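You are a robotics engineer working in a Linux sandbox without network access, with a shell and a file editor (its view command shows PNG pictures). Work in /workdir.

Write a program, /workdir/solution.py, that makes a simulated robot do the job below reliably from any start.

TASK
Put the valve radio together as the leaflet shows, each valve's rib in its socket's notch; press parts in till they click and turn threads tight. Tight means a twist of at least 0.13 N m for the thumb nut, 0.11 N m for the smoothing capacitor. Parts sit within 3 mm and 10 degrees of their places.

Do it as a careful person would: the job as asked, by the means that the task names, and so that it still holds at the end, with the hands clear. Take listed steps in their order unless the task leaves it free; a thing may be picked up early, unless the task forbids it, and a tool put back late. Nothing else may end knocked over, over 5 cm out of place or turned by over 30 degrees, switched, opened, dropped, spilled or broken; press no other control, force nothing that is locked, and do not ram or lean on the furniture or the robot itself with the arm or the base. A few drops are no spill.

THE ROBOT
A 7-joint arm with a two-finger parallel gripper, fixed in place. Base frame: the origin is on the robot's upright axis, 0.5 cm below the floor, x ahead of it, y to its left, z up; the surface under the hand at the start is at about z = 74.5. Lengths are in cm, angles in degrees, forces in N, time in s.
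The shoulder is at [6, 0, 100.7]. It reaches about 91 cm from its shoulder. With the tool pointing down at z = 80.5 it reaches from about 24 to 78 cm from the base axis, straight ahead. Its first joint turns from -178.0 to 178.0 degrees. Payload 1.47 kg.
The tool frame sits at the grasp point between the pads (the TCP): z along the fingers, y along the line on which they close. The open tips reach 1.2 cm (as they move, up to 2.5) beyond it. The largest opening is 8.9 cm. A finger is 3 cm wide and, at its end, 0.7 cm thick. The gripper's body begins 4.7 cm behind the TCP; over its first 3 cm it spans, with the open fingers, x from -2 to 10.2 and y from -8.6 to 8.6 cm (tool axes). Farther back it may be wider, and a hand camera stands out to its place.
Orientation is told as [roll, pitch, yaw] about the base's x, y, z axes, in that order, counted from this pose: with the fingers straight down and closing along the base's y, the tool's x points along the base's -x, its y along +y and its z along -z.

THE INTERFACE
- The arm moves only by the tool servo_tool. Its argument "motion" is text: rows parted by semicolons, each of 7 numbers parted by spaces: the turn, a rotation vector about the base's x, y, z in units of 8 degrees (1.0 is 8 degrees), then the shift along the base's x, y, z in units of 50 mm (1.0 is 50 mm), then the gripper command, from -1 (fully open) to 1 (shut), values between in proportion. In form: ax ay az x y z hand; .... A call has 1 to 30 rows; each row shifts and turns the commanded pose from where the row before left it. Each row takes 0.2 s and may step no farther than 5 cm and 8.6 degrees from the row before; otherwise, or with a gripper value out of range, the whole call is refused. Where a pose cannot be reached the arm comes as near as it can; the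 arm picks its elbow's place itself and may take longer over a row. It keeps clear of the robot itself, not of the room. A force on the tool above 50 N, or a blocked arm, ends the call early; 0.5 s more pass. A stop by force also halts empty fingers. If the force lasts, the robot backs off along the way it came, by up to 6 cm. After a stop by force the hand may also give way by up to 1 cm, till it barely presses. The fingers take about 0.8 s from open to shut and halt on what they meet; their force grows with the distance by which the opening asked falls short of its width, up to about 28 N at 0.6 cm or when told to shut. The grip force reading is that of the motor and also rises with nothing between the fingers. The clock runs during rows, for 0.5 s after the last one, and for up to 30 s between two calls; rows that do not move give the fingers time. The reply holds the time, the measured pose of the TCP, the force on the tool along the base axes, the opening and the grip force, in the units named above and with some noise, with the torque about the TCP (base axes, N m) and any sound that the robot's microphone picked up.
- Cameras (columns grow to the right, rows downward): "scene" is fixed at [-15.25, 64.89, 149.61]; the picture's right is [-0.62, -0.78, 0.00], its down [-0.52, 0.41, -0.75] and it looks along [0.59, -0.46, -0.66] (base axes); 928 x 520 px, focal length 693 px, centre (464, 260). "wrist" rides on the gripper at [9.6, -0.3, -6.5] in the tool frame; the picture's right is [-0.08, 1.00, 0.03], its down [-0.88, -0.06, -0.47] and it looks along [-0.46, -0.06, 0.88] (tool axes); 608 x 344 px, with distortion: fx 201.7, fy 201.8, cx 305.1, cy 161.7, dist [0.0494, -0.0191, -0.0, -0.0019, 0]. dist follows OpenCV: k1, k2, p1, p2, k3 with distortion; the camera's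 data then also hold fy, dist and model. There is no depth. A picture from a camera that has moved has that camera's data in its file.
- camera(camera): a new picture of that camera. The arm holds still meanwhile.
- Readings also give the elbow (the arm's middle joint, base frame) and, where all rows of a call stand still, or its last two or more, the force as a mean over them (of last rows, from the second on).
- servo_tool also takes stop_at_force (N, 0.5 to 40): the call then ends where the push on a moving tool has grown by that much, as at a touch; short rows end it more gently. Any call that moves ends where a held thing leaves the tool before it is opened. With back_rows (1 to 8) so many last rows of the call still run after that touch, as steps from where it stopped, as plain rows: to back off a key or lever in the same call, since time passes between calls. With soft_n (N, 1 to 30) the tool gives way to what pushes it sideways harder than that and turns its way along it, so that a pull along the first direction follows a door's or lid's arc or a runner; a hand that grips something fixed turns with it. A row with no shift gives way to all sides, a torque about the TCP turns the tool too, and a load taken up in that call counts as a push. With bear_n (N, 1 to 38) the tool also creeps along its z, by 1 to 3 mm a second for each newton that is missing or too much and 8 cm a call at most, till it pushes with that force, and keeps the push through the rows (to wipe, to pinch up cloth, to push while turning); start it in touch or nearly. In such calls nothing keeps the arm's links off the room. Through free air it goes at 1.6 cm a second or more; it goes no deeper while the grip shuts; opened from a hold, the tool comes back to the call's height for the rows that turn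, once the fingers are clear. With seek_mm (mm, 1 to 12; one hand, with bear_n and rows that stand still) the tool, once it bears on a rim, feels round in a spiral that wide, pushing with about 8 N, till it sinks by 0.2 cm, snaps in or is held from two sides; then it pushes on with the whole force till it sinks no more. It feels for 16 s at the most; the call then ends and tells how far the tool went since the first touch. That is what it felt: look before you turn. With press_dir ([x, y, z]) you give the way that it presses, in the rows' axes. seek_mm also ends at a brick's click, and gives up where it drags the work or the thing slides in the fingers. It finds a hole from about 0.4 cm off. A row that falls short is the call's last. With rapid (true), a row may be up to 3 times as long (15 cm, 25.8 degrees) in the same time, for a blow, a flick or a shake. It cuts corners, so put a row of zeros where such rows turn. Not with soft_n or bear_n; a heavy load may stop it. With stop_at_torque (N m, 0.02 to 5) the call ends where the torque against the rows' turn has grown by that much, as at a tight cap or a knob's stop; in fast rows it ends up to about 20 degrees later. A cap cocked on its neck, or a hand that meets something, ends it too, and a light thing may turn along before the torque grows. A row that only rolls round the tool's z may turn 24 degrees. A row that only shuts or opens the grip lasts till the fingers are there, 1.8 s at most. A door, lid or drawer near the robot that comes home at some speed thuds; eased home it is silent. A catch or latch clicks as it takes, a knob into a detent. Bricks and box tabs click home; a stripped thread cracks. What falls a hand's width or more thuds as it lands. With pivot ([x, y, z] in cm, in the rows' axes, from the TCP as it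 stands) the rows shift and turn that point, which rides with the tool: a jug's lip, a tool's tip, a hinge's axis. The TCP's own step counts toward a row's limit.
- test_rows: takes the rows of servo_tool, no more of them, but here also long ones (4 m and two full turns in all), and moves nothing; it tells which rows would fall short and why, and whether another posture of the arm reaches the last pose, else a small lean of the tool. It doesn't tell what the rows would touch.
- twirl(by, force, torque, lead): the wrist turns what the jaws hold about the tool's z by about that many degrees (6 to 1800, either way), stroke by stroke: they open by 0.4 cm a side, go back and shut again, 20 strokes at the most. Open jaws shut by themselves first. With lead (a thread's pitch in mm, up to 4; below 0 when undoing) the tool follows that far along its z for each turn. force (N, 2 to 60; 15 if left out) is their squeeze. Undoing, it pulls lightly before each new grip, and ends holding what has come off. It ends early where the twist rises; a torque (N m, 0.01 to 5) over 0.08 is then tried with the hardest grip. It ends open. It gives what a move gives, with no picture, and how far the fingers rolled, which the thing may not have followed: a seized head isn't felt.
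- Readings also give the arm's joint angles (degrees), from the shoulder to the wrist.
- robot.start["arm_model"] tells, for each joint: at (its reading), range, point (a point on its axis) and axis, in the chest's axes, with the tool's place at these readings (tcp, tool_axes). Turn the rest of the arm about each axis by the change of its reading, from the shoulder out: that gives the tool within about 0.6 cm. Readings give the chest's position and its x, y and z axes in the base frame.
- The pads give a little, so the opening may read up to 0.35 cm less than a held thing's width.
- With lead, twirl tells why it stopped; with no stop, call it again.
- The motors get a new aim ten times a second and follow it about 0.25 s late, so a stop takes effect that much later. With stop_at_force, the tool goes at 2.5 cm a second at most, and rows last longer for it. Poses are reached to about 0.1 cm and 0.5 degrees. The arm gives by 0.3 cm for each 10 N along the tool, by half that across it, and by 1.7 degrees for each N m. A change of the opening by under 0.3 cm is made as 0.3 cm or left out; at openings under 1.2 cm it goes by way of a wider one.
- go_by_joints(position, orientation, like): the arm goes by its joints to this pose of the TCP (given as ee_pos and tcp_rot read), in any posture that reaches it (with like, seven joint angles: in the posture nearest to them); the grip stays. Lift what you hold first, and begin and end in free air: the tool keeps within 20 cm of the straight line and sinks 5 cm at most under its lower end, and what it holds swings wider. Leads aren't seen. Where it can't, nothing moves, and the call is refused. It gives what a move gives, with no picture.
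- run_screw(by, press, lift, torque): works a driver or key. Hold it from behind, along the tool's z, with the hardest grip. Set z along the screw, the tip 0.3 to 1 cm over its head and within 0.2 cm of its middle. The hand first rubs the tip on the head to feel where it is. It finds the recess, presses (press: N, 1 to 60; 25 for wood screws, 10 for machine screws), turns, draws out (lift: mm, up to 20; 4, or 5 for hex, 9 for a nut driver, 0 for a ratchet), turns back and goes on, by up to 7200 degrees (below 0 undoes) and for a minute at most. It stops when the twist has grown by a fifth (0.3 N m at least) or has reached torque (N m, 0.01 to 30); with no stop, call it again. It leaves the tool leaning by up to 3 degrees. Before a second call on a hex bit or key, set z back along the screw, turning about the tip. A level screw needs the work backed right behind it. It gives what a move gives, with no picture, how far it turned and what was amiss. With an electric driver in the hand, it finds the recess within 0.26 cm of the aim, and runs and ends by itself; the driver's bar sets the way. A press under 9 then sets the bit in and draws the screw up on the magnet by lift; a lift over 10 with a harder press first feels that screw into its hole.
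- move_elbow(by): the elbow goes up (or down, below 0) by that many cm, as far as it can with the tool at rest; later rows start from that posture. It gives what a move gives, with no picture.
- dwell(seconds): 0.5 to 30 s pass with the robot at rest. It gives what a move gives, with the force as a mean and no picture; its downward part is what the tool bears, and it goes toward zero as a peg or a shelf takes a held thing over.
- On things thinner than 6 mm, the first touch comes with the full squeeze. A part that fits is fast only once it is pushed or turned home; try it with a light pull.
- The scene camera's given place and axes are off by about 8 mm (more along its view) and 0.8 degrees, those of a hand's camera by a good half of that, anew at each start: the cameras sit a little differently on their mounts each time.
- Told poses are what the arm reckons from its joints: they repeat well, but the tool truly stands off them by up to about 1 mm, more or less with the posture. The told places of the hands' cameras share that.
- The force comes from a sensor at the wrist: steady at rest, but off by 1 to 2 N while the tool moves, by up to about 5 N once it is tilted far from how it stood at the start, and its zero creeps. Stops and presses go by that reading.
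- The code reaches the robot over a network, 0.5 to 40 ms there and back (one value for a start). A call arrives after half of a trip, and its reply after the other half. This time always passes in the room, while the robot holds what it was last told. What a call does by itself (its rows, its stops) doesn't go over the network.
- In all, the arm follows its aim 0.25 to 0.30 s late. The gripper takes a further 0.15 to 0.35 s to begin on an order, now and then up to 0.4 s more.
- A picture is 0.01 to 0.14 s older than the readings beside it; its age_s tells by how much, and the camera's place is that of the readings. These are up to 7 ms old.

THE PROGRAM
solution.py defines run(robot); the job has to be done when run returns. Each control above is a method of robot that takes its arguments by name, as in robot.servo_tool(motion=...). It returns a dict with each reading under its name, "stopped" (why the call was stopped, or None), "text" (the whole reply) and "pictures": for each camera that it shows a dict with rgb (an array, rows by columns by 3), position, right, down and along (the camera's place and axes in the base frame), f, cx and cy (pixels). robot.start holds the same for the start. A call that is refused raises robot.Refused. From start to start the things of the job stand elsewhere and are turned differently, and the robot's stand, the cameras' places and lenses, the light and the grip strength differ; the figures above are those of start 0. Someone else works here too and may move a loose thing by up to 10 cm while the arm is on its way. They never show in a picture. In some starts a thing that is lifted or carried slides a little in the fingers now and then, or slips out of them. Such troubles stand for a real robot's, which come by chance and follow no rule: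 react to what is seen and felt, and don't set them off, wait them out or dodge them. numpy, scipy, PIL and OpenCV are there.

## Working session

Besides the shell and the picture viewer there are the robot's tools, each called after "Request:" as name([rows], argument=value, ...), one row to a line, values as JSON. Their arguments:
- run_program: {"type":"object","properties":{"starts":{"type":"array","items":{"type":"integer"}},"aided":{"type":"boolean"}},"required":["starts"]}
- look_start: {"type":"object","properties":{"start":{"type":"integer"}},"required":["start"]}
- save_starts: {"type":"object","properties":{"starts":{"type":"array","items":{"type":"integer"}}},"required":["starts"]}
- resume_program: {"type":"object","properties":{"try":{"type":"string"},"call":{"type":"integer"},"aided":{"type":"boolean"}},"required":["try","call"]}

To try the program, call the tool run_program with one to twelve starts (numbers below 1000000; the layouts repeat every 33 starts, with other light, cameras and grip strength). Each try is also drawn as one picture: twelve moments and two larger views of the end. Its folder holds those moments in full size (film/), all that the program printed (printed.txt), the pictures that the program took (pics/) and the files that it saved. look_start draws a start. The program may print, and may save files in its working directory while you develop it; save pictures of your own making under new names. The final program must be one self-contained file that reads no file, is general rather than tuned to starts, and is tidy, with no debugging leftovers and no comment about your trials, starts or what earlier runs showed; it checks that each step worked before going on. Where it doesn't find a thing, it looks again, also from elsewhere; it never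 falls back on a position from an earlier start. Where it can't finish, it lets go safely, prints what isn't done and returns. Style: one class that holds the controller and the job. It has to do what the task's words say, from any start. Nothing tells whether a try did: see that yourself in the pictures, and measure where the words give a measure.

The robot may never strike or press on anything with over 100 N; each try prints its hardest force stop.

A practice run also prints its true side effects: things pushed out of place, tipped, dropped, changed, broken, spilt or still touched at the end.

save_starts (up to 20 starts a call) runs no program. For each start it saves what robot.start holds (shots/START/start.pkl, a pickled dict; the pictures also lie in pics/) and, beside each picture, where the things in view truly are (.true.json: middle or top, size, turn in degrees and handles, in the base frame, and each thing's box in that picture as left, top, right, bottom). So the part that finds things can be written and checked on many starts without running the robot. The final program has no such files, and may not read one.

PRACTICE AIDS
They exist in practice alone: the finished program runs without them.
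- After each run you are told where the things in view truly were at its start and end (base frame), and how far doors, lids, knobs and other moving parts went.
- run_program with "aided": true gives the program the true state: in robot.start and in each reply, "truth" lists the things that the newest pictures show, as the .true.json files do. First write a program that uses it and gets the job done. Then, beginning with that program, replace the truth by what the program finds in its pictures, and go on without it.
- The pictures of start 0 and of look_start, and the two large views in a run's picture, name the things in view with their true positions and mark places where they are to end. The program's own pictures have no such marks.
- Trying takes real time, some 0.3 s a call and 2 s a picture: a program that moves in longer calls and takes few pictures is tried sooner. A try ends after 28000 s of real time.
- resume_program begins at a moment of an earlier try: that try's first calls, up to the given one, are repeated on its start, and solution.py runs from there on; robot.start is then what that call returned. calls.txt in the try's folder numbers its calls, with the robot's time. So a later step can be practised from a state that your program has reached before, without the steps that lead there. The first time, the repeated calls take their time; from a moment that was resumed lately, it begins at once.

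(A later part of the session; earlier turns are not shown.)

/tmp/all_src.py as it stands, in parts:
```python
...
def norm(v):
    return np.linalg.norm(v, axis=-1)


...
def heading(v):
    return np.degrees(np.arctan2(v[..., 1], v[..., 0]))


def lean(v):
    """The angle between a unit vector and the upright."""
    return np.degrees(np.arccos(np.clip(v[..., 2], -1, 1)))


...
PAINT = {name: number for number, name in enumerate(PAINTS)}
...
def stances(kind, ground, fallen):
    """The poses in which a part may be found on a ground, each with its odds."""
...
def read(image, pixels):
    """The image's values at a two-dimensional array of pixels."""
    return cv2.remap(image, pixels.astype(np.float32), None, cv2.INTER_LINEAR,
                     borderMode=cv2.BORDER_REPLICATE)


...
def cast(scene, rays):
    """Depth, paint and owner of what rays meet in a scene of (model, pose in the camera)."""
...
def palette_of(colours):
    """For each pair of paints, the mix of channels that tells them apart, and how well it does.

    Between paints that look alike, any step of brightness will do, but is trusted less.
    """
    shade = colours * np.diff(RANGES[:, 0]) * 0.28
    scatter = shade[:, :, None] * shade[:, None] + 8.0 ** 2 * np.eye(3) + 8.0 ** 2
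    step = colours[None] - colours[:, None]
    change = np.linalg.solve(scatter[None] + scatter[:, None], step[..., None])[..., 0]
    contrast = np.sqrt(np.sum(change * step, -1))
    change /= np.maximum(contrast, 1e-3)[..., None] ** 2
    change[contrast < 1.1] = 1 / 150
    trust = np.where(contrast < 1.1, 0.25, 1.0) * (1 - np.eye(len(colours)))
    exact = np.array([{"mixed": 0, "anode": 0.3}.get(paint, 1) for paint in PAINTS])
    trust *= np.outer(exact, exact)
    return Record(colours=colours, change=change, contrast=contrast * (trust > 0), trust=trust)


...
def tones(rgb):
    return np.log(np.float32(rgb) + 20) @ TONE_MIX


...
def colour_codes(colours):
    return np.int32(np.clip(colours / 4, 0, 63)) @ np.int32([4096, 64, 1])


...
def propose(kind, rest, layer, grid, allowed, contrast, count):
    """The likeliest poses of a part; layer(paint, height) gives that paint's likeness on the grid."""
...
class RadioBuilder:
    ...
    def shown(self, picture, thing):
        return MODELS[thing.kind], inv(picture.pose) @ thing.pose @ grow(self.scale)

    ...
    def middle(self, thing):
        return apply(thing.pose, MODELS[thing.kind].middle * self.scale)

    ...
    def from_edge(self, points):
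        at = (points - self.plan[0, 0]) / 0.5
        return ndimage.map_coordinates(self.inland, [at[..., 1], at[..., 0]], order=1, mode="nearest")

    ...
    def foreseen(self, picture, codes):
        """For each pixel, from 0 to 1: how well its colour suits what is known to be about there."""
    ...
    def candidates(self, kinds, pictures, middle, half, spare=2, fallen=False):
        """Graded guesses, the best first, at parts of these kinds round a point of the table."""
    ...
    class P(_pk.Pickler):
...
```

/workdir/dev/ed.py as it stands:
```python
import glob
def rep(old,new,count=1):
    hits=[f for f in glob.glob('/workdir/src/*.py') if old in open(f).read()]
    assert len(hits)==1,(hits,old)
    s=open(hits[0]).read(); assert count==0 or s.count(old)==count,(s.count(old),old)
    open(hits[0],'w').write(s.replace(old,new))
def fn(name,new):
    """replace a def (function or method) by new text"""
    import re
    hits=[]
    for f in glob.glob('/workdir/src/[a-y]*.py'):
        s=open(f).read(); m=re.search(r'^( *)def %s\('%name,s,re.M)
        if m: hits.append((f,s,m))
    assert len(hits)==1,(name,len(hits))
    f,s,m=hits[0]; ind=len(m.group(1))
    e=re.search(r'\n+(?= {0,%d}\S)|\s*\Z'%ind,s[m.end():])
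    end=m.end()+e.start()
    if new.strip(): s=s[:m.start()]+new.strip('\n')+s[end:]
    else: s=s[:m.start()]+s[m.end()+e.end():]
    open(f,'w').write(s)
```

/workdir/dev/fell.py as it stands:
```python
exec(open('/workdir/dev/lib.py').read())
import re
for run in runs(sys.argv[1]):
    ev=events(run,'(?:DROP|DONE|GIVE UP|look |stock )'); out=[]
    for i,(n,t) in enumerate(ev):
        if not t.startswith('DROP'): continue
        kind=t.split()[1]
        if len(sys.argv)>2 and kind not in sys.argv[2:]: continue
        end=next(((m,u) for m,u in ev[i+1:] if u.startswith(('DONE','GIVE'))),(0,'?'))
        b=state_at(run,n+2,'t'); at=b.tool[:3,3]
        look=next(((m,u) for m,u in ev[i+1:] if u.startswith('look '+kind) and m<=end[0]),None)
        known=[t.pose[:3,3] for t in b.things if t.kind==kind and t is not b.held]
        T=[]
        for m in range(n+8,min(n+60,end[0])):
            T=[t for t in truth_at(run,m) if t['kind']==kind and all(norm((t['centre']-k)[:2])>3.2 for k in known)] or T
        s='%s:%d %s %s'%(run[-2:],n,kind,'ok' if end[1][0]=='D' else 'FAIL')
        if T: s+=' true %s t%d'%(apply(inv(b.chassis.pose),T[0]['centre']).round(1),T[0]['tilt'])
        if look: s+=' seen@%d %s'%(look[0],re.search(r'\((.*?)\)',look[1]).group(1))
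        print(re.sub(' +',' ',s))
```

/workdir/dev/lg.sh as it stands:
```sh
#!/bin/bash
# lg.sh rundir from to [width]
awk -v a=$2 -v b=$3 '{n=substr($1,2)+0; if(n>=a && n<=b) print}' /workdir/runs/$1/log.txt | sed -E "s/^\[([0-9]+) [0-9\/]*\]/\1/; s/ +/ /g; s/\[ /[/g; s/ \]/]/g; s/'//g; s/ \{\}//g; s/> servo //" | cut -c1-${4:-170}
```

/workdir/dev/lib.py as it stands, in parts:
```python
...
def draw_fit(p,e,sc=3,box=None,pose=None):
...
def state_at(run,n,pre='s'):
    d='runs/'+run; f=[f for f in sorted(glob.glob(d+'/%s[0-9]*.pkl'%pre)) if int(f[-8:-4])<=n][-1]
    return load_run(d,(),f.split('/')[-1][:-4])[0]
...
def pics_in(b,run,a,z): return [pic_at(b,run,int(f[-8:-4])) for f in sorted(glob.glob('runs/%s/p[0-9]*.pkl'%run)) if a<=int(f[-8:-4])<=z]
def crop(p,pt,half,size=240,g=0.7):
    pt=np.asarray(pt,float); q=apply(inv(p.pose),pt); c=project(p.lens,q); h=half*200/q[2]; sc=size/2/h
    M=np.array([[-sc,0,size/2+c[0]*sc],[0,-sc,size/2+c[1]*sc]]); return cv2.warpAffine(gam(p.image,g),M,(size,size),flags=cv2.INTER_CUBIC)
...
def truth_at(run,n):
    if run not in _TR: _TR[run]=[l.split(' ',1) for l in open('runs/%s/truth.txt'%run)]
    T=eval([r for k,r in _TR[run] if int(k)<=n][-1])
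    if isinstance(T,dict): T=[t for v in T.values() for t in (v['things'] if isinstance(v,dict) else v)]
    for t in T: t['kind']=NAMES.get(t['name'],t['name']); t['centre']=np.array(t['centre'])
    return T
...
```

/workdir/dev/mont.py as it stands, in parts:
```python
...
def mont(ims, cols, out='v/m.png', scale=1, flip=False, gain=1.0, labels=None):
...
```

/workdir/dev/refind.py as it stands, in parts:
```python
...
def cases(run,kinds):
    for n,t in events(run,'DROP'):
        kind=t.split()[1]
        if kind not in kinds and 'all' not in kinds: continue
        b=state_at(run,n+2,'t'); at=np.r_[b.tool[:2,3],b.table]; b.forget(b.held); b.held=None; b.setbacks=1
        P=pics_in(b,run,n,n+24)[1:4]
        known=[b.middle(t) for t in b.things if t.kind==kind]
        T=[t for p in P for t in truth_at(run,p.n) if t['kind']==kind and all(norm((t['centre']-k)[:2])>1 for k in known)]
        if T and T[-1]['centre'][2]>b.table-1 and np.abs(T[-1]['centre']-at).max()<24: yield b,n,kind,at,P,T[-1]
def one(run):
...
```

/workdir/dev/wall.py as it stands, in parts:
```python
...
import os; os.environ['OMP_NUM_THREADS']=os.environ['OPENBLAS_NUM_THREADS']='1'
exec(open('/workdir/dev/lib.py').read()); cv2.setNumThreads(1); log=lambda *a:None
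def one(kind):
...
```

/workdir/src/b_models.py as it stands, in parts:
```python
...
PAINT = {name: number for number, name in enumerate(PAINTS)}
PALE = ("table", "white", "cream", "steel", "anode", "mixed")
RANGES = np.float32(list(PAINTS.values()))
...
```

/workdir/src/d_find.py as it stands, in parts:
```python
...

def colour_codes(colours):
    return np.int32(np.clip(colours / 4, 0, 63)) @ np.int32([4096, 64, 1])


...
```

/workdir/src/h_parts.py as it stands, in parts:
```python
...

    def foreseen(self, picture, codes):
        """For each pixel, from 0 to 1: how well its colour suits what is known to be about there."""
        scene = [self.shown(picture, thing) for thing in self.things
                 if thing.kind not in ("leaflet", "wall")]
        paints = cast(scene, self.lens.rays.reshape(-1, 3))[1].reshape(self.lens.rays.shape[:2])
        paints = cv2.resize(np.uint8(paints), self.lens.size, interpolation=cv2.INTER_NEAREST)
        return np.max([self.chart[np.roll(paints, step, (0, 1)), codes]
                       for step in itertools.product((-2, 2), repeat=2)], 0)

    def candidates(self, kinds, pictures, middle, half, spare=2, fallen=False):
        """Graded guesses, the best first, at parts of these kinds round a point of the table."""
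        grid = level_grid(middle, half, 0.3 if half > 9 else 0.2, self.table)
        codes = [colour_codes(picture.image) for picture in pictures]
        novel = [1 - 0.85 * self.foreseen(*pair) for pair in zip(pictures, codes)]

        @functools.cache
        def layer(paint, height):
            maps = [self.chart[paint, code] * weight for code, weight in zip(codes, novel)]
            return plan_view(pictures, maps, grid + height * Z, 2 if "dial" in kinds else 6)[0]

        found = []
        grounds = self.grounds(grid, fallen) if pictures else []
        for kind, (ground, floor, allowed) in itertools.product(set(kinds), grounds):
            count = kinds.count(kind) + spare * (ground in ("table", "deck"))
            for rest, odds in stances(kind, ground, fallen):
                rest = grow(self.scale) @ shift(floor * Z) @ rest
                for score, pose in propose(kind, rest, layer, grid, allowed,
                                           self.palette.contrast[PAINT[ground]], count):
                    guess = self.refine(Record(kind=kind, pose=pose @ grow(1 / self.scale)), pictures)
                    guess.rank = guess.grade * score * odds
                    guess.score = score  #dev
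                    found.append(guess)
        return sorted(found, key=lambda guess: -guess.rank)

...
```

```bash
cd /workdir && sed -i "s/events(run,'DROP')/events(run,'DROP ')/" dev/refind.py; sed -i "s/(?:DROP|/(?:DROP |/" dev/fell.py; cat dev/drops.py | head -20; for c in "65 2367 3010" "66 2182 2330" "67 2288 2640" "70 2532 2830"; do set -- $c; dev/lg.sh 020_start$1 $2 $3 100 | grep -v "chassis 0\|MARG\| > " | sed 's/\[(mount.*//; s/look knob//' | awk '{printf "%s | ", $0}' | cut -c1-2300; echo; echo; done
```

```text
import re,glob,sys,collections
T=collections.Counter(); F=collections.Counter()
for d in sorted(glob.glob('/workdir/runs/%s*'%sys.argv[1])):
    cur=None; out=[]
    for l in open(d+'/log.txt'):
        m=re.match(r'\[(\d+) [\d/]+\] (DROP|DONE|TROUBLE|GIVE UP|CRASH) ?(.*)',l)
        if not m: continue
        n,k,r=m.groups()
        if k=='DROP':
            cur=[r.split()[0][:4]+'@'+n]; out.append(cur); T[r.split()[0]]+=1; kind=r.split()[0]
        elif cur and k=='TROUBLE' and 'on purpose' not in r:
            w=re.sub(r'\[.*','',r); w=re.sub(r'.*row \d+: ','',w).split(';')[0]; w=re.sub(r'\b(the|there|is|its|%s)\b ?'%kind,'',w).strip()[:20]
            if cur[-1].split(' ',1)[-1].rstrip('+')==w: cur[-1]+='+'
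            else: cur.append(n+' '+w)
        elif k=='GIVE UP' and cur: cur.append('**'+n+' '+re.sub(r'\[.*','',r)[:46]); F[kind]+=1
    print(d[-2:],' || '.join(', '.join(c) for c in out if len(c)>1))
print({k:(F[k],T[k]) for k in T})
2367 DROP knob [30.66 19.14 8.72]  | 2369 TROUBLE dropped on purpose  | 2384 stock knob 0.68 [30.26 18.98 75.3] 0.0 | 2391  [(0.37, 0.54, 0)] [30.36 19.01 75.4]  | 2391 plan knob 1.15 lean 0.0 0.01 to [39.89 22.66 82.04] 0.01 | 2395 last look 0.61 [0.02 0.03] | 2398 DROP knob [30.31 18.99 5.83]  | 2400 TROUBLE dropped on purpose  | 2422  [(0.49, 0.25, 90)] [29.61 20.09 75.64]  | 2430  [(0.49, 0.23, 92)] [29.59 20.11 75.56]  | 2437  [(0.24, 0.18, 88)] [35.73 1.51 78.48]  | 2444  [(0.22, 0.01, 89)] [28.69 31.37 75.82]  | 2451  [(0.33, 0.6, 0)] [49.15 61.21 75.43]  | 2451 plan knob 3.3 lean 15.0 15.0 to [40.02 44.74 74.54] 0.0 | 2455 last look 0.69 [0.03 0.01] | 2461 put down -0.13 | 2469  [(0.35, 0.62, 0)] [39.99 44.8 75.37]  | 2469 plan knob 0.49 lean 0.0 0.01 to [39.89 22.65 82.04] 0.01 | 2473 last look 0.78 [0.01 -0.06] | 2477 DROP knob [39.9 35.97 12.56]  | 2478 z 87.02 F [0. -1.1 1.2] T [0.16 0.03 -0.01] open 3.28 {heard: thud} | 2479 TROUBLE dropped on purpose  | 2501  [(-1.0, 0.52, 98)] [30.27 20.16 75.84]  | 2501 stock knob 0.52 [30.27 20.16 75.84] 98.31 | 2508  [(0.32, 0.77, 178)] [39.27 30.98 75.45]  | 2514  [(0.34, 0.81, 178)] [39.28 30.92 75.36]  | 2514 stock knob 0.81 [39.28 30.92 75.36] 178.63 | 2520  [(0.23, 0.68, 177)] [39.25 30.92 75.37]  | 2520 plan knob 4.98 lean 2.83 2.83 to [44.98 37.2 76.34] 177.17 | 2524 last look 0.54 [-0. 0.01] | 2530 put down -0.21 | 2538  [(0.39, 0.62, 179)] [45.09 37.22 75.39]  | 2538 plan knob 5.41 lean 40.19 40.19 to [42.52 39.73 76.31] 179.8 | 2543 last look 0.89 [0.02 -0.01] | 2550 put down -0.15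 | 2561  [(0.41, 0.62, 179)] [42.49 39.72 75.34]  | 2561 plan knob 6.56 lean 39.72 39.72 to [45. 39.72 76.32] 179.02 | 2565 last look 0.77 [0.01 -0.01] | 2571 put down -0.19 | 2580  [(0.37, 0.58, 177)] [45.05 39.72 75.34]  | 2580 plan knob 6.93 lean 39.71 32.0 to [41.64 40.24 76.25] 110.0 | 2584 last look 0.73 [-0.01 0.06] | 2590 put down -0.03 | 2599  [(0.37, 0.63, 99)] [41.6 40.57 75.85]  | 2599 plan knob 3.24 lean 21.0 44.0 to [40.38 41.76 75.25] 34.0 | 2603 last look 0.34 [-0.27 0.13] | 2609 put down -0.04 | 2618  [(0.5, 0.69, 179)] [40.91 41.39 75.36]  | 2618 plan knob 7.06 lean 9.15 60.37 to [41.86 40.51 76.25] 110.0 | 2622 last look 0.46 [-0.01 0.03] | 2628 put down -0.11 | 2630 TROUBLE the knob does not stay as it 


2182 DROP knob [27.89 -15.88 14.6]  | 2183 z 89.07 F [-1.3 0.8 0.2] T [-0.12 -0.15 -0.03] open 3.34 {heard: thud} | 2184 TROUBLE dropped on purpose  | 2206  [(0.33, 0.16, 95)] [25.63 -14.88 75.87]  | 2213  [(0.29, 0.24, 0)] [45.95 -38.16 75.36]  | 2219  [(0.29, 0.2, 0)] [46.3 -37.76 75.39]  | 2225  [(0.22, 0.28, 94)] [25.74 -14.95 75.89]  | 2231  [(0.29, 0.25, 0)] [47.15 -36.74 75.37]  | 2237  [(0.28, 0.24, 0)] [47.93 -35.21 75.33]  | 2246  [(0.5, 0.86, 0)] [28.5 36.77 75.37]  | 2246 plan knob 0.95 lean 0.0 0.0 to [38.56 20.78 82.09] 0.0 | 2250 last look 0.75 [0.02 -0.01] | 2253 DROP knob [28.52 36.72 5.9]  | 2255 TROUBLE dropped on purpose  | 2276  [(0.17, 0.73, 88)] [30.07 41.46 75.8]  | 2276 stock knob 0.73 [30.07 41.46 75.8] 88.0 | 2283  [(0.27, 0.35, 0)] [28.85 10.78 75.25]  | 2283 stock knob 0.35 [28.85 10.78 75.25] 0.0 | 2289  [(0.24, 0.43, 0)] [28.92 10.77 75.2]  | 2289 plan knob 4.13 lean 0.0 0.0 to [38.58 20.78 82.1] 0.0 | 2294 last look 0.29 [-0.09 -0.07] | 2297 TROUBLE the knob is not in the fingers as it should be  | 2302 put down -0.08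 | 2313  [(0.25, 0.4, 0)] [28.98 10.81 75.28]  | 2313 plan knob 5.23 lean 0.0 0.0 to [38.53 20.81 82.1] 0.0 | 2318 last look 0.26 [0.05 -0.] | 2321 TROUBLE the knob is not in the fingers as it should be  | 2326 put down -0.11 | 


2288 DROP knob [61.12 27.22 8.82]  | 2290 TROUBLE dropped on purpose  | 2311  [(0.15, 0.07, 0)] [36.53 23.88 75.47]  | 2318  [(-1.0, 0.4, 0)] [62.42 12.36 75.54]  | 2318 stock knob 0.4 [62.42 12.36 75.54] 0.7 | 2325  [(0.11, 0.17, 92)] [64.55 14. 75.84]  | 2341  [(0.12, 0.2, 178)] [63.61 9.57 75.41]  | 2348  [(-1.0, 0.0, 0)] [63.12 4.19 75.4]  | 2355  [(0.1, 0.04, 0)] [62.82 19.87 75.43]  | 2362  [(0.12, 0.18, 179)] [63.7 9.62 75.41]  | 2369  [(-1.0, 0.0, 0)] [63.12 4.19 75.4]  | 2375  [(0.14, 0.06, 90)] [64.01 22.3 75.82]  | 2381  [(0.29, 0.82, 0)] [45.66 52.18 75.42]  | 2381 plan knob 1.05 lean 0.0 0.01 to [47.31 13.24 82.24] 0.01 | 2385 last look 0.8 [-0.01 0.01] | 2389 DROP knob [45.09 51.51 8.57]  | 2391 TROUBLE dropped on purpose  | 2412  [(0.12, 0.08, 0)] [43.08 72.59 75.42]  | 2463  [(0.13, 0.16, 0)] [60.56 -13.54 75.43]  | 2463 stock knob 0.56 [63.89 -6.8 75.45] 0.0 | 2469  [(0.14, 0.18, 0)] [59.38 -13.56 75.44]  | 2475  [(0.13, 0.14, 90)] [63.4 -14.99 75.83]  | 2481  [(0.11, 0.09, 0)] [61.63 23.99 75.69]  | 2488  [(0.11, 0.08, 91)] [66.92 -13.57 75.85]  | 2505  [(0.15, 0.12, 90)] [49.01 -29.93 75.84]  | 2511  [(-1.0, 0.32, 174)] [49.21 16.93 80.13]  | 2511 stock knob 0.32 [49.21 16.93 80.13] 174.1 | 2517  [(0.1, 0.2, 0)] [47.61 -14.24 75.36]  | 2523  [(0.14, 0.2, 89)] [49.32 -29.89 75.85]  | 2529  [(0.12, 0.16, 91)] [48.42 -19.17 77.29]  | 2536  [(0.13, 0.18, 0)] [46.34 -15.04 75.42]  | 2543  [(-1.0, 0.12, 173)] [49.42 17.16 79.97]  | 2558  [(0.2, 0.15, 0)] [36.7 28.19 75.41]  | 2564  [(0.17, 0.08, 0)] [36.68 31.54 75.44]  | 2615  [(0.14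, 0.35, 0)] [61.64 -18.71 75.44]  | 2621  [(0.13, 0.2, 90)] [62.97 -23.64 75.83]  | 2629  [(0.15, 0.09, 0)] [42.43 20.97 75.38]  | 2635  [(-1.0, 0.04, 0)] [35.44 23.05 74.86]  | 2635 TROUBLE the knob was not found  | 2635 GIVE UP (knob,) LookupError(the knob was not found) [(insert, 1890), (make_ready, 1752), (locat | 


2532 DROP knob [43.64 30.85 13.65]  | 2533 z 88.50 F [0.5 0.3 0.] T [0. 0.13 0.01] open 3.44 {heard: thud} | 2534 TROUBLE dropped on purpose  | 2549 stock knob 0.75 [44.62 29.03 75.7] 179.46 | 2555  [(0.52, 0.77, 177)] [34.73 37.29 75.76]  | 2555 plan knob 6.67 lean 37.03 32.0 to [39.72 42.42 76.67] 110.0 | 2559 last look 0.84 [0.06 0.02] | 2565 put down -0.0 | 2574  [(0.31, 0.52, 86)] [39.45 41.98 76.19]  | 2574 plan knob 3.23 lean 15.93 37.0 to [40.15 44.62 75.61] 34.0 | 2578 last look 0.26 [-0.16 0.09] | 2584 put down -0.1 | 2592  [(0.64, 0.82, 0)] [40.3 44.45 75.77]  | 2592 plan knob 0.41 lean 0.0 0.01 to [40.61 20.81 82.82] 0.01 | 2596 last look 0.81 [-0.01 0.] | 2603 in hand knob 0.61 0.64 [0.09 0. -0.1] [-0. -2.39 0.] | 2605 LEFT knob 0.07 of 1.2 | 2607 {bear_n: 8} z 85.83 F [-1.3 -0.6 8.1] T [-0.09 0.21 0.] open 2.68 | 2607 after bear 8 [0. 0.01 -0.01] [-1.3 -0.6 8.1] | 2608 {bear_n: 16} z 85.81 F [-4.7 -2.7 16.4] T [-0.15 0.26 -0.01] open 2.68 | 2608 after bear 16 [0. 0.01 -0.03] [-4.7 -2.7 16.4] | 2609 {bear_n: 24} z 85.67 F [-6.4 -3.7 21.9] T [-0.16 0.26 -0.04] open 2.68 {heard: snap} | 2609 after bear 24 [-0.02 0. -0.17] [-6.4 -3.7 21.9] | 2610 {bear_n: 1.5} z 85.67 F [-0.1 0.4 2.7] T [-0.02 0.06 -0.03] open 2.68 | 2617 top at -0.05 | 2618 DONE knob True -0.05 | 2625  [(-1.0, 0.64, 177)] [44.61 29.05 75.74]  | 2625 plan knob 5.48 lean 2.62 2.62 to [40.82 37.23 76.75] 177.38 | 2630 last look 0.45 [0.01 0.01] | 2636 put down -0.11 | 2645  [(-1.0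, 0.6, 179)] [40.7 37.4 75.69]  | 2645 plan knob 6.52 lean 38.59 32.0 to [40.77 43.29 76.67] 110.0 | 2650 last look 0.81 [-0.01 -0.05] | 2657 put down 0.05 | 2665  [(0.42, 0.17, 0)] [41.14 44.46 75.67]  | 2680  [(0.28, 0.08, 0)] [27.96 24.55 75.82]  | 2686  [(0.3, 0.09, 0)] [27.99 24.57 75.8]  | 2692  [(0.31, 0.13, 0)] [42.08 42.72 75.42]  | 2699  [(0.14, 0.03, 0)] [38.1 28.33 75.79]  | 2753  [(0.31, 0.09, 0)] [28.52 42.93 75.9]  | 2806  [(0.35, 0.08, 0)] [28.14 31.38 75.7]  | 2812  [(0.34, 0.09, 0)] [28.13 31.39 75.64]  | 2818  [(0.33, 0.08, 0)] [28.18 34.58 75.66]  | 2824  [(0.33, 0.09, 0)] [28.06 27.58 75.77]  | 2824 TROUBLE the knob was not found  | 2824 GIVE UP (knob,) LookupError(the knob was not found) [(insert, 1890), (make_ready, 1752), (locat | 2829 end | 
```

```bash
cd /workdir && cat > /tmp/a.py <<'E'
exec(open('/workdir/dev/lib.py').read())
ims=[];lab=[]
for s,a,z,ch in ((65,2408,2422,(-7.1,-15.2)),(66,2192,2206,(27.4,-10.9)),(67,2296,2320,(-21.5,8.5)),(67,2398,2412,None),(70,2660,2675,None),(69,3053,3068,(-24.1,-5.5))):
    run='020_start%d'%s; b=state_at(run,a); P=pics_in(b,run,a,z)
    T=[t for p in P for t in truth_at(run,p.n) if t['kind']=='knob' and 60<t['tilt']<120]
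    if not T: print(s,'none'); continue
    T=min(T,key=lambda t:norm(t['centre']-P[0].pose[:3,3])); print(s,T['centre'],T['tilt'],T['yaw'],'table',b.palette.colours[0],tones(b.palette.colours[0]),'contrast',b.palette.contrast[0,PAINT['cream']])
    for p in (P+P)[:5]:
        ims.append(crop(p,T['centre'],4,125,1)); lab.append('%d:%d'%(s,p.n))
        q=Record(**p.__dict__); q.image=np.repeat(b.chart[PAINT['cream'],colour_codes(p.image)][...,None]*255,3,2); ims.append(crop(q,T['centre'],4,125,1)); lab.append('')
mont(ims,10,labels=lab)
E
rm -f v/m.png; python3 /tmp/a.py
```

```text
65 [30.3 20.3 75.8] 85 -163.0 table [159.22 157.78 129.28] [5.12 0.01 0.18] contrast 1.3847564916518358
66 [ 25.9 -14.9  75.8] 90 -112.0 table [145.69 138.18 127.95] [5.06 0.05 0.09] contrast 1.3007604458731643
67 [60.8 25.5 75.9] 90 -46.0 table [194.26 185.57 189.94] [ 5.35  0.04 -0.  ] contrast 1.570195551643988
67 [42.4 53.3 75.9] 85 171.0 table [194.26 185.57 189.94] [ 5.35  0.04 -0.  ] contrast 1.570195551643988
70 none
69 [29.  38.5 75.1] 90 17.0 table [196.57 191.88 176.27] [5.34 0.02 0.09] contrast 0.30071579811728366
```

View /workdir/v/m.png

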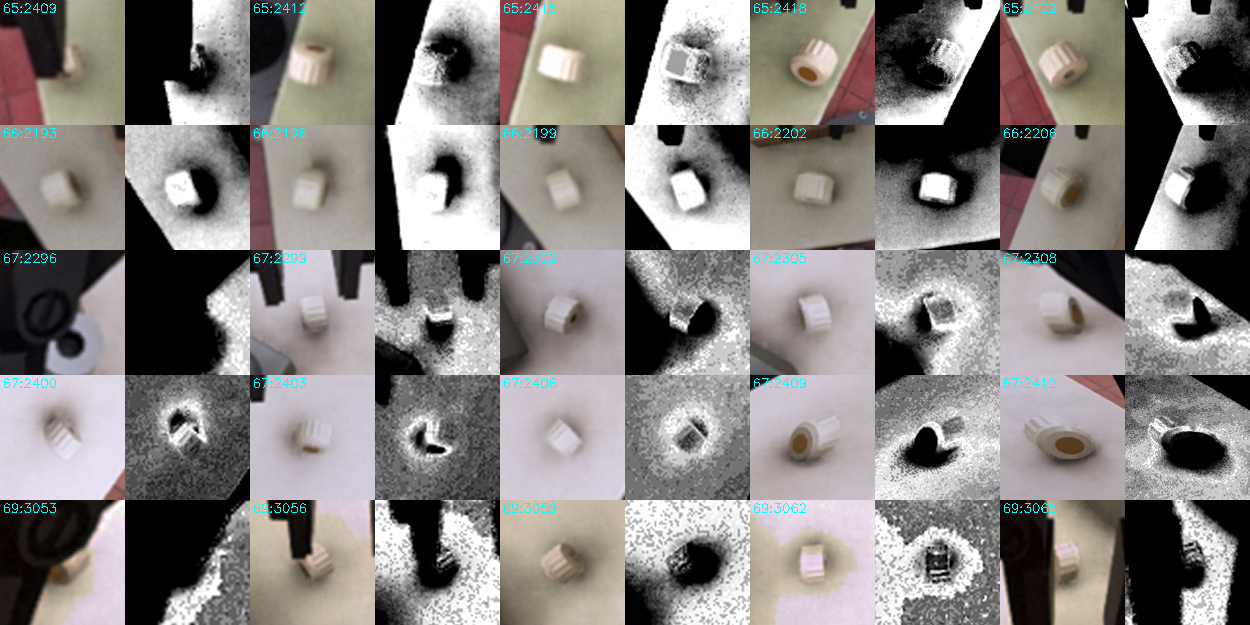

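```bash
cd /workdir && python3 dev/refind.py 019,020 knob,fuse,shield > /tmp/r0.txt; cat > /tmp/e4.py <<'E'
exec(open('/workdir/dev/ed.py').read())
rep('''def colour_codes(colours):''','''def relief(image):
    """From -0.5 to 0.5: how much brighter each pixel is than most round it. A pale part on a pale
    table shows in this by its shadow."""
    grey = np.uint8(np.clip(80 * tones(image)[..., 0] - 230, 0, 255))
    return np.clip((np.float32(grey) - cv2.medianBlur(grey, 81)) / 22, -0.5, 0.5)


def colour_codes(colours):''')
fn('foreseen','''    def foreseen(self, picture):
        """The paints that each pixel may show, by what is known to be about there."""
        scene = [self.shown(picture, thing) for thing in self.things
                 if thing.kind not in ("leaflet", "wall")]
        paints = cast(scene, self.lens.rays.reshape(-1, 3))[1].reshape(self.lens.rays.shape[:2])
        paints = cv2.resize(np.uint8(paints), self.lens.size, interpolation=cv2.INTER_NEAREST)
        return np.array([np.roll(paints, (u, v), (0, 1)) for u in (-2, 2) for v in (-2, 2)])
''')
rep('''        novel = [1 - 0.85 * self.foreseen(*pair) for pair in zip(pictures, codes)]

        @functools.cache
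        def layer(paint, height):
            maps = [self.chart[paint, code] * weight for code, weight in zip(codes, novel)]
''','''        known = [self.foreseen(picture) for picture in pictures]
        novel = [1 - 0.85 * self.chart[pair].max(0) for pair in zip(known, codes)]
        reliefs = [relief(picture.image) * ~paints.any(0) for picture, paints in zip(pictures, known)]

        @functools.cache
        def layer(ground, paint, height):
            maps = [self.chart[paint, code] * weight for code, weight in zip(codes, novel)]
            if fallen and ground == "table" and list(PAINTS)[paint] in BRIGHT:
                maps = reliefs
''')
rep("propose(kind, rest, layer, grid, allowed,","propose(kind, rest, functools.partial(layer, ground), grid, allowed,")
rep('''PALE = ("table", "white", "cream", "steel", "anode", "mixed")''','''BRIGHT = ("white", "cream", "steel")
PALE = (*BRIGHT, "table", "anode", "mixed")''')
E
python3 /tmp/e4.py;  python3 dev/refind.py 019,020 knob,fuse,shield > /tmp/r1.txt; sed 's/  */ /g' /tmp/r0.txt; echo; sed 's/  */ /g' /tmp/r1.txt
```

```text
knob 60:2288 [-10. -6. 9.] 0 None
knob 60:2701 [-10. -6. 9.] 0 None
knob 62:2409 [-11. -6. 9.] 0 None
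knob 62:2837 [-11. -6. 9.] 0 None
knob 64:3425 [-10. -6. 9.] 0 (2, 0.34, 0.29, 87)
knob 64:3773 [-8. -2. 6.] 159 (1, 0.58, 0.36, 94)
knob 65:2398 [ -7. -15. 1.] 85 (0, 0.5, 0.27, 98)
knob 65:2477 [-18. -7. 1.] 180 (1, 0.38, 0.39, 177)
knob 67:2288 [-22. 8. 1.] 90 None
knob 67:2389 [-51. -8. 1.] 85 None
knob 68:2219 [-25. -8. 1.] 85 None
knob 69:3045 [-24. -5. 1.] 90 None
shield 57:820 [-21. 7. 2.] 90 (4, 0.23, 0.22, 93)
shield 57:970 [-8. 7. 7.] 0 None
shield 60:763 [-14. 6. 7.] 0 (7, 0.14, 0.15, 11)
shield 61:932 [-13. 6. 7.] 0 None
shield 61:1343 [-14. 6. 7.] 0 (10, 0.25, 0.08, 13)
shield 63:891 [-24. -7. 2.] 90 (3, 0.35, 0.42, 90)
shield 64:710 [-14. 7. 7.] 0 (10, 0.18, 0.13, 169)
shield 66:941 [-8. 6. 7.] 0 (0, 0.28, 0.27, 174)
shield 68:705 [-23. -18. 3.] 0 None
shield 70:944 [-21. -13. 2.] 90 (1, 0.41, 0.28, 93)
shield 70:1004 [-8. 7. 7.] 0 (9, 0.26, 0.12, 7)
{'knob': 13, 'shield': 28}
Traceback (most recent call last):
  File "/tmp/e4.py", line 33, in <module>
    rep("propose(kind, rest, layer, grid, allowed,","propose(kind, rest, functools.partial(layer, ground), grid, allowed,")
    ~~~^^^^^^^^^^^^^^^^^^^^^^^^^^^^^^^^^^^^^^^^^^^^^^^^^^^^^^^^^^^^^^^^^^^^^^^^^^^^^^^^^^^^^^^^^^^^^^^^^^^^^^^^^^^^^^^^^^^^
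  File "<string>", line 4, in rep
AssertionError: (['/workdir/src/d_find.py', '/workdir/src/h_parts.py'], 'propose(kind, rest, layer, grid, allowed,')
multiprocessing.pool.RemoteTraceback: 
"""
Traceback (most recent call last):
  File "/workdir/dev/refind.py", line 15, in one
    C=[c for c in b.candidates([kind],P,at,24,3,True) if b.is_new(c)]; places=[]; hit=None
                  ~~~~~~~~~~~~^^^^^^^^^^^^^^^^^^^^^^^
  File "/tmp/all_src.py", line 1341, in candidates
    for score, pose in propose(kind, rest, layer, grid, allowed,
                       ~~~~~~~^^^^^^^^^^^^^^^^^^^^^^^^^^^^^^^^^^
  File "/tmp/all_src.py", line 676, in propose
    match = cv2.filter2D(layer(paint, round(height / 0.7) * 0.7), -1,
                         ~~~~~^^^^^^^^^^^^^^^^^^^^^^^^^^^^^^^^^^
TypeError: RadioBuilder.candidates.<locals>.layer() missing 1 required positional argument: 'height'
"""

The above exception was the direct cause of the following exception:

Traceback (most recent call last):
  File "/workdir/dev/refind.py", line 23, in <module>
    with Pool(2) as p: R=sum(p.map(one,runs(*sys.argv[1].split(',')),1),[])
                             ~~~~~^^^^^^^^^^^^^^^^^^^^^^^^^^^^^^^^^^^^^
TypeError: RadioBuilder.candidates.<locals>.layer() missing 1 required positional argument: 'height'
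```

```bash
cd /workdir && cat > /tmp/e4.py <<'E'
exec(open('/workdir/dev/ed.py').read())
rep("in propose(kind, rest, layer, grid, allowed,","in propose(kind, rest, functools.partial(layer, ground), grid, allowed,")
rep('''PALE = ("table", "white", "cream", "steel", "anode", "mixed")''','''BRIGHT = ("white", "cream", "steel")
PALE = (*BRIGHT, "table", "anode", "mixed")''')
E
python3 /tmp/e4.py; sed -i "s/if T and T\[-1\]\['centre'\]\[2\]>b.table-1/if T and b.table+4>T[-1]['centre'][2]>b.table-1/" dev/refind.py; python3 dev/refind.py 019,020 knob,fuse,shield > /tmp/r1.txt; sed 's/  */ /g' /tmp/r1.txt; cat dev/looks.py dev/look1.py
```

```text
knob 65:2398 [ -7. -15. 1.] 85 (0, 0.56, 0.26, 98)
knob 65:2477 [-18. -7. 1.] 180 (1, 0.54, 0.3, 94)
knob 67:2389 [-51. -8. 1.] 85 None
knob 69:3045 [-24. -5. 1.] 90 None
shield 63:891 [-24. -7. 2.] 90 (5, 0.29, 0.24, 89)
shield 67:805 [-26. 18. 2.] 90 None
shield 67:877 [-27. -3. 2.] 90 None
shield 68:705 [-23. -18. 3.] 0 None
shield 70:742 [-24. 2. 2.] 90 (2, 0.23, 0.21, 178)
shield 70:944 [-21. -13. 2.] 90 None
{'knob': 10, 'shield': 26}
import os; os.environ['OMP_NUM_THREADS']=os.environ['OPENBLAS_NUM_THREADS']='1'
exec(open('/workdir/dev/lib.py').read()); cv2.setNumThreads(1); log=lambda *a:None
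def cases(run,kinds):
    b=state_at(run,200)
    for n,lk in events(run,'look '):
        kind=lk.split()[1]
        if kind not in kinds: continue
        P=pics_in(b,run,n-14,n)[-2:]
        if len(P)<2: continue
        A=sum(np.eye(3)-np.outer(p.pose[:3,2],p.pose[:3,2]) for p in P); aim=np.linalg.solve(A,sum((np.eye(3)-np.outer(p.pose[:3,2],p.pose[:3,2]))@p.pose[:3,3] for p in P))
        T=[x for x in truth_at(run,n) if x['kind']==kind and norm((x['centre']-aim)[:2])<4]
        if not T: continue
        T=T[0]; set_things(b,P[0]); b.things=[t for t in b.things if not(t.kind==kind and norm((b.middle(t)-T['centre'])[:2])<3)]
        yield b,n,kind,P,T
def one(run):
    R=[]
    for b,n,kind,P,T in cases(run,sys.argv[2].split(',')):
        C=b.candidates([kind],P,T['centre']+(1,1,0),7,1,True)
        if not C: R.append((kind,T['tilt']>45,run[-2:],n,0,np.ones(3)*9,0)); continue
        c=C[0]; e=b.middle(c)-T['centre']; ax=unit(c.pose[:3,2]*(1,1,0)) if T['tilt']>45 else X
        R.append((kind,T['tilt']>45,run[-2:],n,c.grade,np.array([e@ax,e@np.cross(Z,ax),e[2]]),lean(c.pose[:3,2])-T['tilt']))
    return R
if __name__=='__main__':
    from multiprocessing import Pool
    with Pool(2) as p: R=sum(p.map(one,runs(*sys.argv[1].split(',')),1),[])
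    for key in sorted({r[:2] for r in R}):
        Q=[r for r in R if r[:2]==key]; G=[r for r in Q if norm(r[5])<0.6 and abs(r[6])<15]
        print(key,len(Q),'grade',np.percentile([r[4] for r in G],[0,50]),'err',np.mean([r[5] for r in G],0),np.std([r[5] for r in G],0),'tilt %.1f'%np.mean([r[6] for r in G]),[(r[2],r[3],round(float(r[4]),2)) for r in Q if not any(r is g for g in G) or r[4]<0.4])
__name__='x'; exec(open('/workdir/dev/looks.py').read()); ims=[];L=[]
for a in sys.argv[1:]:
    run,n0,kind=a.split(':'); run=run.replace('_','_start')
    for b,n,kind,P,T in cases(run,[kind]):
        if n!=int(n0): continue
        C=b.candidates([kind],P,T['centre']+(1,1,0),7,1,True)
        print(a,T['tilt'],'edge %.1f'%b.from_edge(T['centre'][None])[0],' '.join('s%.2f g%.2f t%d d%.1f,'%(c.score,c.grade,lean(c.pose[:3,2]),norm(b.middle(c)-T['centre'])) for c in C[:6]))
        ims+=[crop(p,T['centre'],2.2 if kind in('nut','knob','plug') else 6,170) for p in P]+[draw_fit(*C[0].fit.views[0],1.7) if C and C[0].fit.views else ims[-1]*0]; L+=[a,'','']
        break
mont(ims,9,labels=L)
```

```bash
cd /workdir && cat > /tmp/e4.py <<'E'
exec(open('/workdir/dev/ed.py').read())
rep('''        def layer(ground, paint, height):
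            maps = [self.chart[paint, code] * weight for code, weight in zip(codes, novel)]
            if fallen and ground == "table" and list(PAINTS)[paint] in BRIGHT:
''','''        def layer(faint, paint, height):
            maps = [self.chart[paint, code] * weight for code, weight in zip(codes, novel)]
            if faint and list(PAINTS)[paint] in PALE:
''')
rep('''BRIGHT = ("white", "cream", "steel")
PALE = (*BRIGHT, "table", "anode", "mixed")''','''PALE = ("table", "white", "cream", "steel", "anode", "mixed")''')
rep("in propose(kind, rest, functools.partial(layer, ground), grid, allowed,","in propose(kind, rest, layers, grid, allowed,")
rep('''            for rest, odds in stances(''','''            faint = fallen and ground == "table" and kind in ("knob", "fuse")
            layers = functools.partial(layer, faint)
            for rest, odds in stances(''')
E
python3 /tmp/e4.py; cat > /tmp/a.py <<'E'
__name__='x'; exec(open('/workdir/dev/refind.py').read())
ims=[]
for run,ns in (('020_start65',(2398,)),('020_start67',(2389,2288)),('020_start69',(3045,))):
    for b,n,kind,at,P,T in cases(run,['knob']):
        if n not in ns: continue
        print(run,n,T['centre'],T['yaw'],'edge',b.from_edge(T['centre'][None]),[ (t.kind,norm(b.middle(t)-T['centre']).round(1)) for t in b.things if norm(b.middle(t)-T['centre'])<6])
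        C=b.candidates([kind],P,T['centre'],5,1,True)
        print(' '.join('s%.2f g%.2f/%.2f t%d h%d d%.1f,'%(c.score,c.grade,c.support,lean(c.pose[:3,2]),heading(c.pose[:3,2]),norm(b.middle(c)-T['centre'])) for c in C[:7]))
        for p in P:
            q=Record(**p.__dict__); q.image=np.repeat(relief(p.image)[...,None]*255+128,3,2); ims.append(crop(q,T['centre'],4,160,1))
        ims+=([draw_fit(*v,1.6) for v in C[0].fit.views] if C else [])[:3]
        while len(ims)%6: ims.append(ims[0]*0)
mont(ims,6)
E
rm -f v/m.png; python3 /tmp/a.py
```

```text
020_start65 2398 [30.3 20.3 75.8] -163.0 edge [2.36] []
s0.55 g0.46/0.62 t91 h102 d0.1, s0.56 g0.14/0.64 t93 h-76 d0.1, s0.15 g0.18/0.31 t0 h2 d0.9, s0.18 g0.19/0.37 t176 h151 d1.1, s0.33 g0.05/0.26 t89 h-177 d3.3, s0.34 g0.04/0.28 t90 h1 d3.6, s0.18 g0.07/0.23 t176 h11 d3.3,
020_start67 2288 [60.8 25.5 75.9] -46.0 edge [25.28] []
s0.42 g0.45/0.72 t91 h-136 d0.1, s0.42 g0.25/0.61 t82 h56 d0.2, s0.19 g0.29/0.57 t177 h-37 d0.6, s0.15 g0.06/0.11 t90 h-93 d5.6, s0.15 g0.04/0.08 t89 h84 d5.5,
020_start67 2389 [42.4 53.3 75.9] 171.0 edge [6.38] []
s0.16 g0.46/0.74 t84 h82 d0.1, s0.16 g0.07/0.51 t90 h-96 d0.2, s0.11 g0.06/0.12 t89 h-90 d3.5, s0.11 g0.06/0.12 t89 h86 d3.5,
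020_start69 3045 [29.  38.5 75.1] 17.0 edge [14.8] []
s0.25 g0.24/0.40 t0 h-72 d1.1, s0.21 g0.33/0.54 t89 h3 d0.4, s0.21 g0.10/0.56 t90 h-165 d0.3, s0.21 g0.00/0.23 t90 h-117 d3.7, s0.21 g0.00/0.17 t90 h64 d3.8,
```

View /workdir/v/m.png

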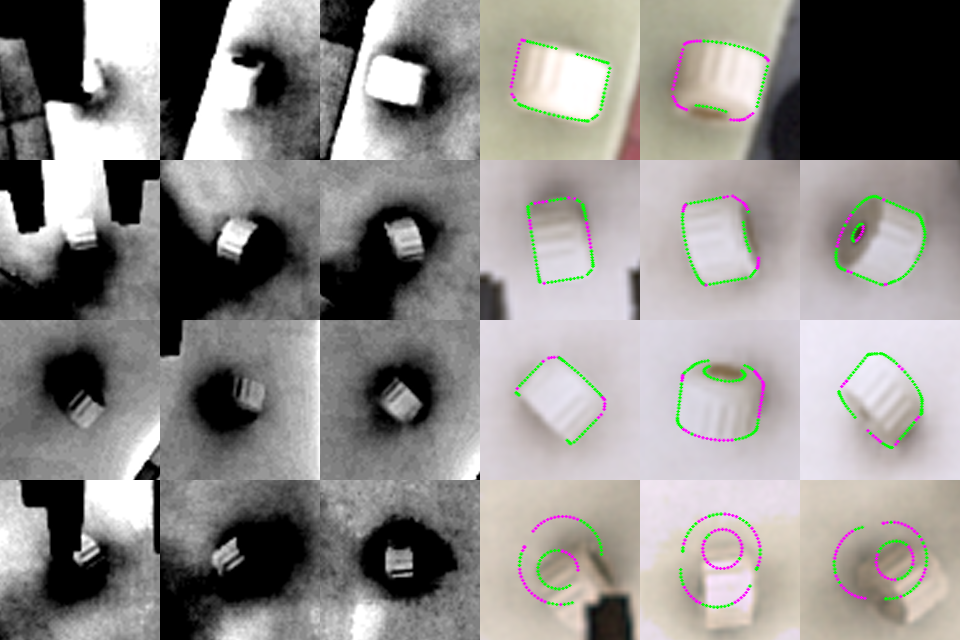

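```bash
cd /workdir && cat > /tmp/e4.py <<'E'
exec(open('/workdir/dev/ed.py').read())
rep('''            count = kinds.count(kind) + spare * (ground in ("table", "deck"))
            faint = fallen and ground == "table" and kind in ("knob", "fuse")
''','''            faint = fallen and ground == "table" and kind in ("knob", "fuse")
            count = kinds.count(kind) + spare * (ground in ("table", "deck")) + faint * half // 3
''')
fn('relief','''def relief(image):
    """From 0 to 1: how much each pixel belongs to a small bright patch. A pale part on a pale
    table shows in this by the shadow round it."""
    grey = cv2.GaussianBlur(tones(image)[..., 0], None, 1)
    disc = cv2.getStructuringElement(cv2.MORPH_ELLIPSE, (41, 41))
    return np.clip(cv2.morphologyEx(grey, cv2.MORPH_TOPHAT, disc) / 0.15, 0, 1)
''')
E
python3 /tmp/e4.py; rm -f v/m.png; python3 /tmp/a.py | cut -c1-200;  python3 dev/refind.py 019,020 knob,fuse | sed 's/  */ /g'
```

```text
020_start65 2398 [30.3 20.3 75.8] -163.0 edge [2.36] []
s0.55 g0.50/0.67 t92 h102 d0.1, s0.55 g0.15/0.65 t94 h-76 d0.2, s0.36 g0.15/0.30 t90 h175 d2.7, s0.22 g0.18/0.31 t0 h0 d0.9, s0.21 g0.23/0.46 t179 h30 d0.5, s0.37 g0.05/0.31 t90 h4 d3.5, s0.24 g0.07/0
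020_start67 2288 [60.8 25.5 75.9] -46.0 edge [25.28] []
s0.62 g0.48/0.72 t91 h-134 d0.1, s0.62 g0.20/0.61 t85 h60 d0.1, s0.44 g0.19/0.37 t89 h-86 d3.0, s0.27 g0.29/0.57 t177 h-38 d0.5, s0.44 g0.16/0.33 t91 h91 d2.6, s0.22 g0.14/0.27 t179 h99 d2.6, s0.21 g0
020_start67 2389 [42.4 53.3 75.9] 171.0 edge [6.38] []
s0.49 g0.46/0.74 t84 h82 d0.1, s0.20 g0.27/0.55 t176 h147 d0.6, s0.49 g0.07/0.51 t90 h-94 d0.1, s0.28 g0.07/0.13 t89 h-89 d4.0, s0.28 g0.06/0.12 t90 h90 d3.8, s0.13 g0.10/0.20 t88 h172 d2.6, s0.13 g0.
020_start69 3045 [29.  38.5 75.1] 17.0 edge [14.8] []
s0.60 g0.36/0.53 t89 h105 d0.5, s0.62 g0.21/0.62 t89 h-74 d0.2, s0.27 g0.24/0.40 t0 h-72 d1.1, s0.30 g0.04/0.23 t90 h15 d2.4, s0.17 g0.06/0.12 t90 h-103 d2.8, s0.31 g0.03/0.24 t89 h-169 d2.3, s0.13 g0
knob 65:2477 [-18. -7. 1.] 180 (1, 0.6, 0.31, 93)
knob 66:2182 [ 27. -11. 1.] 90 (15, 0.14, 0.07, 0)
knob 68:2219 [-25. -8. 1.] 85 (1, 0.26, 0.3, 93)
{'knob': 11}
```

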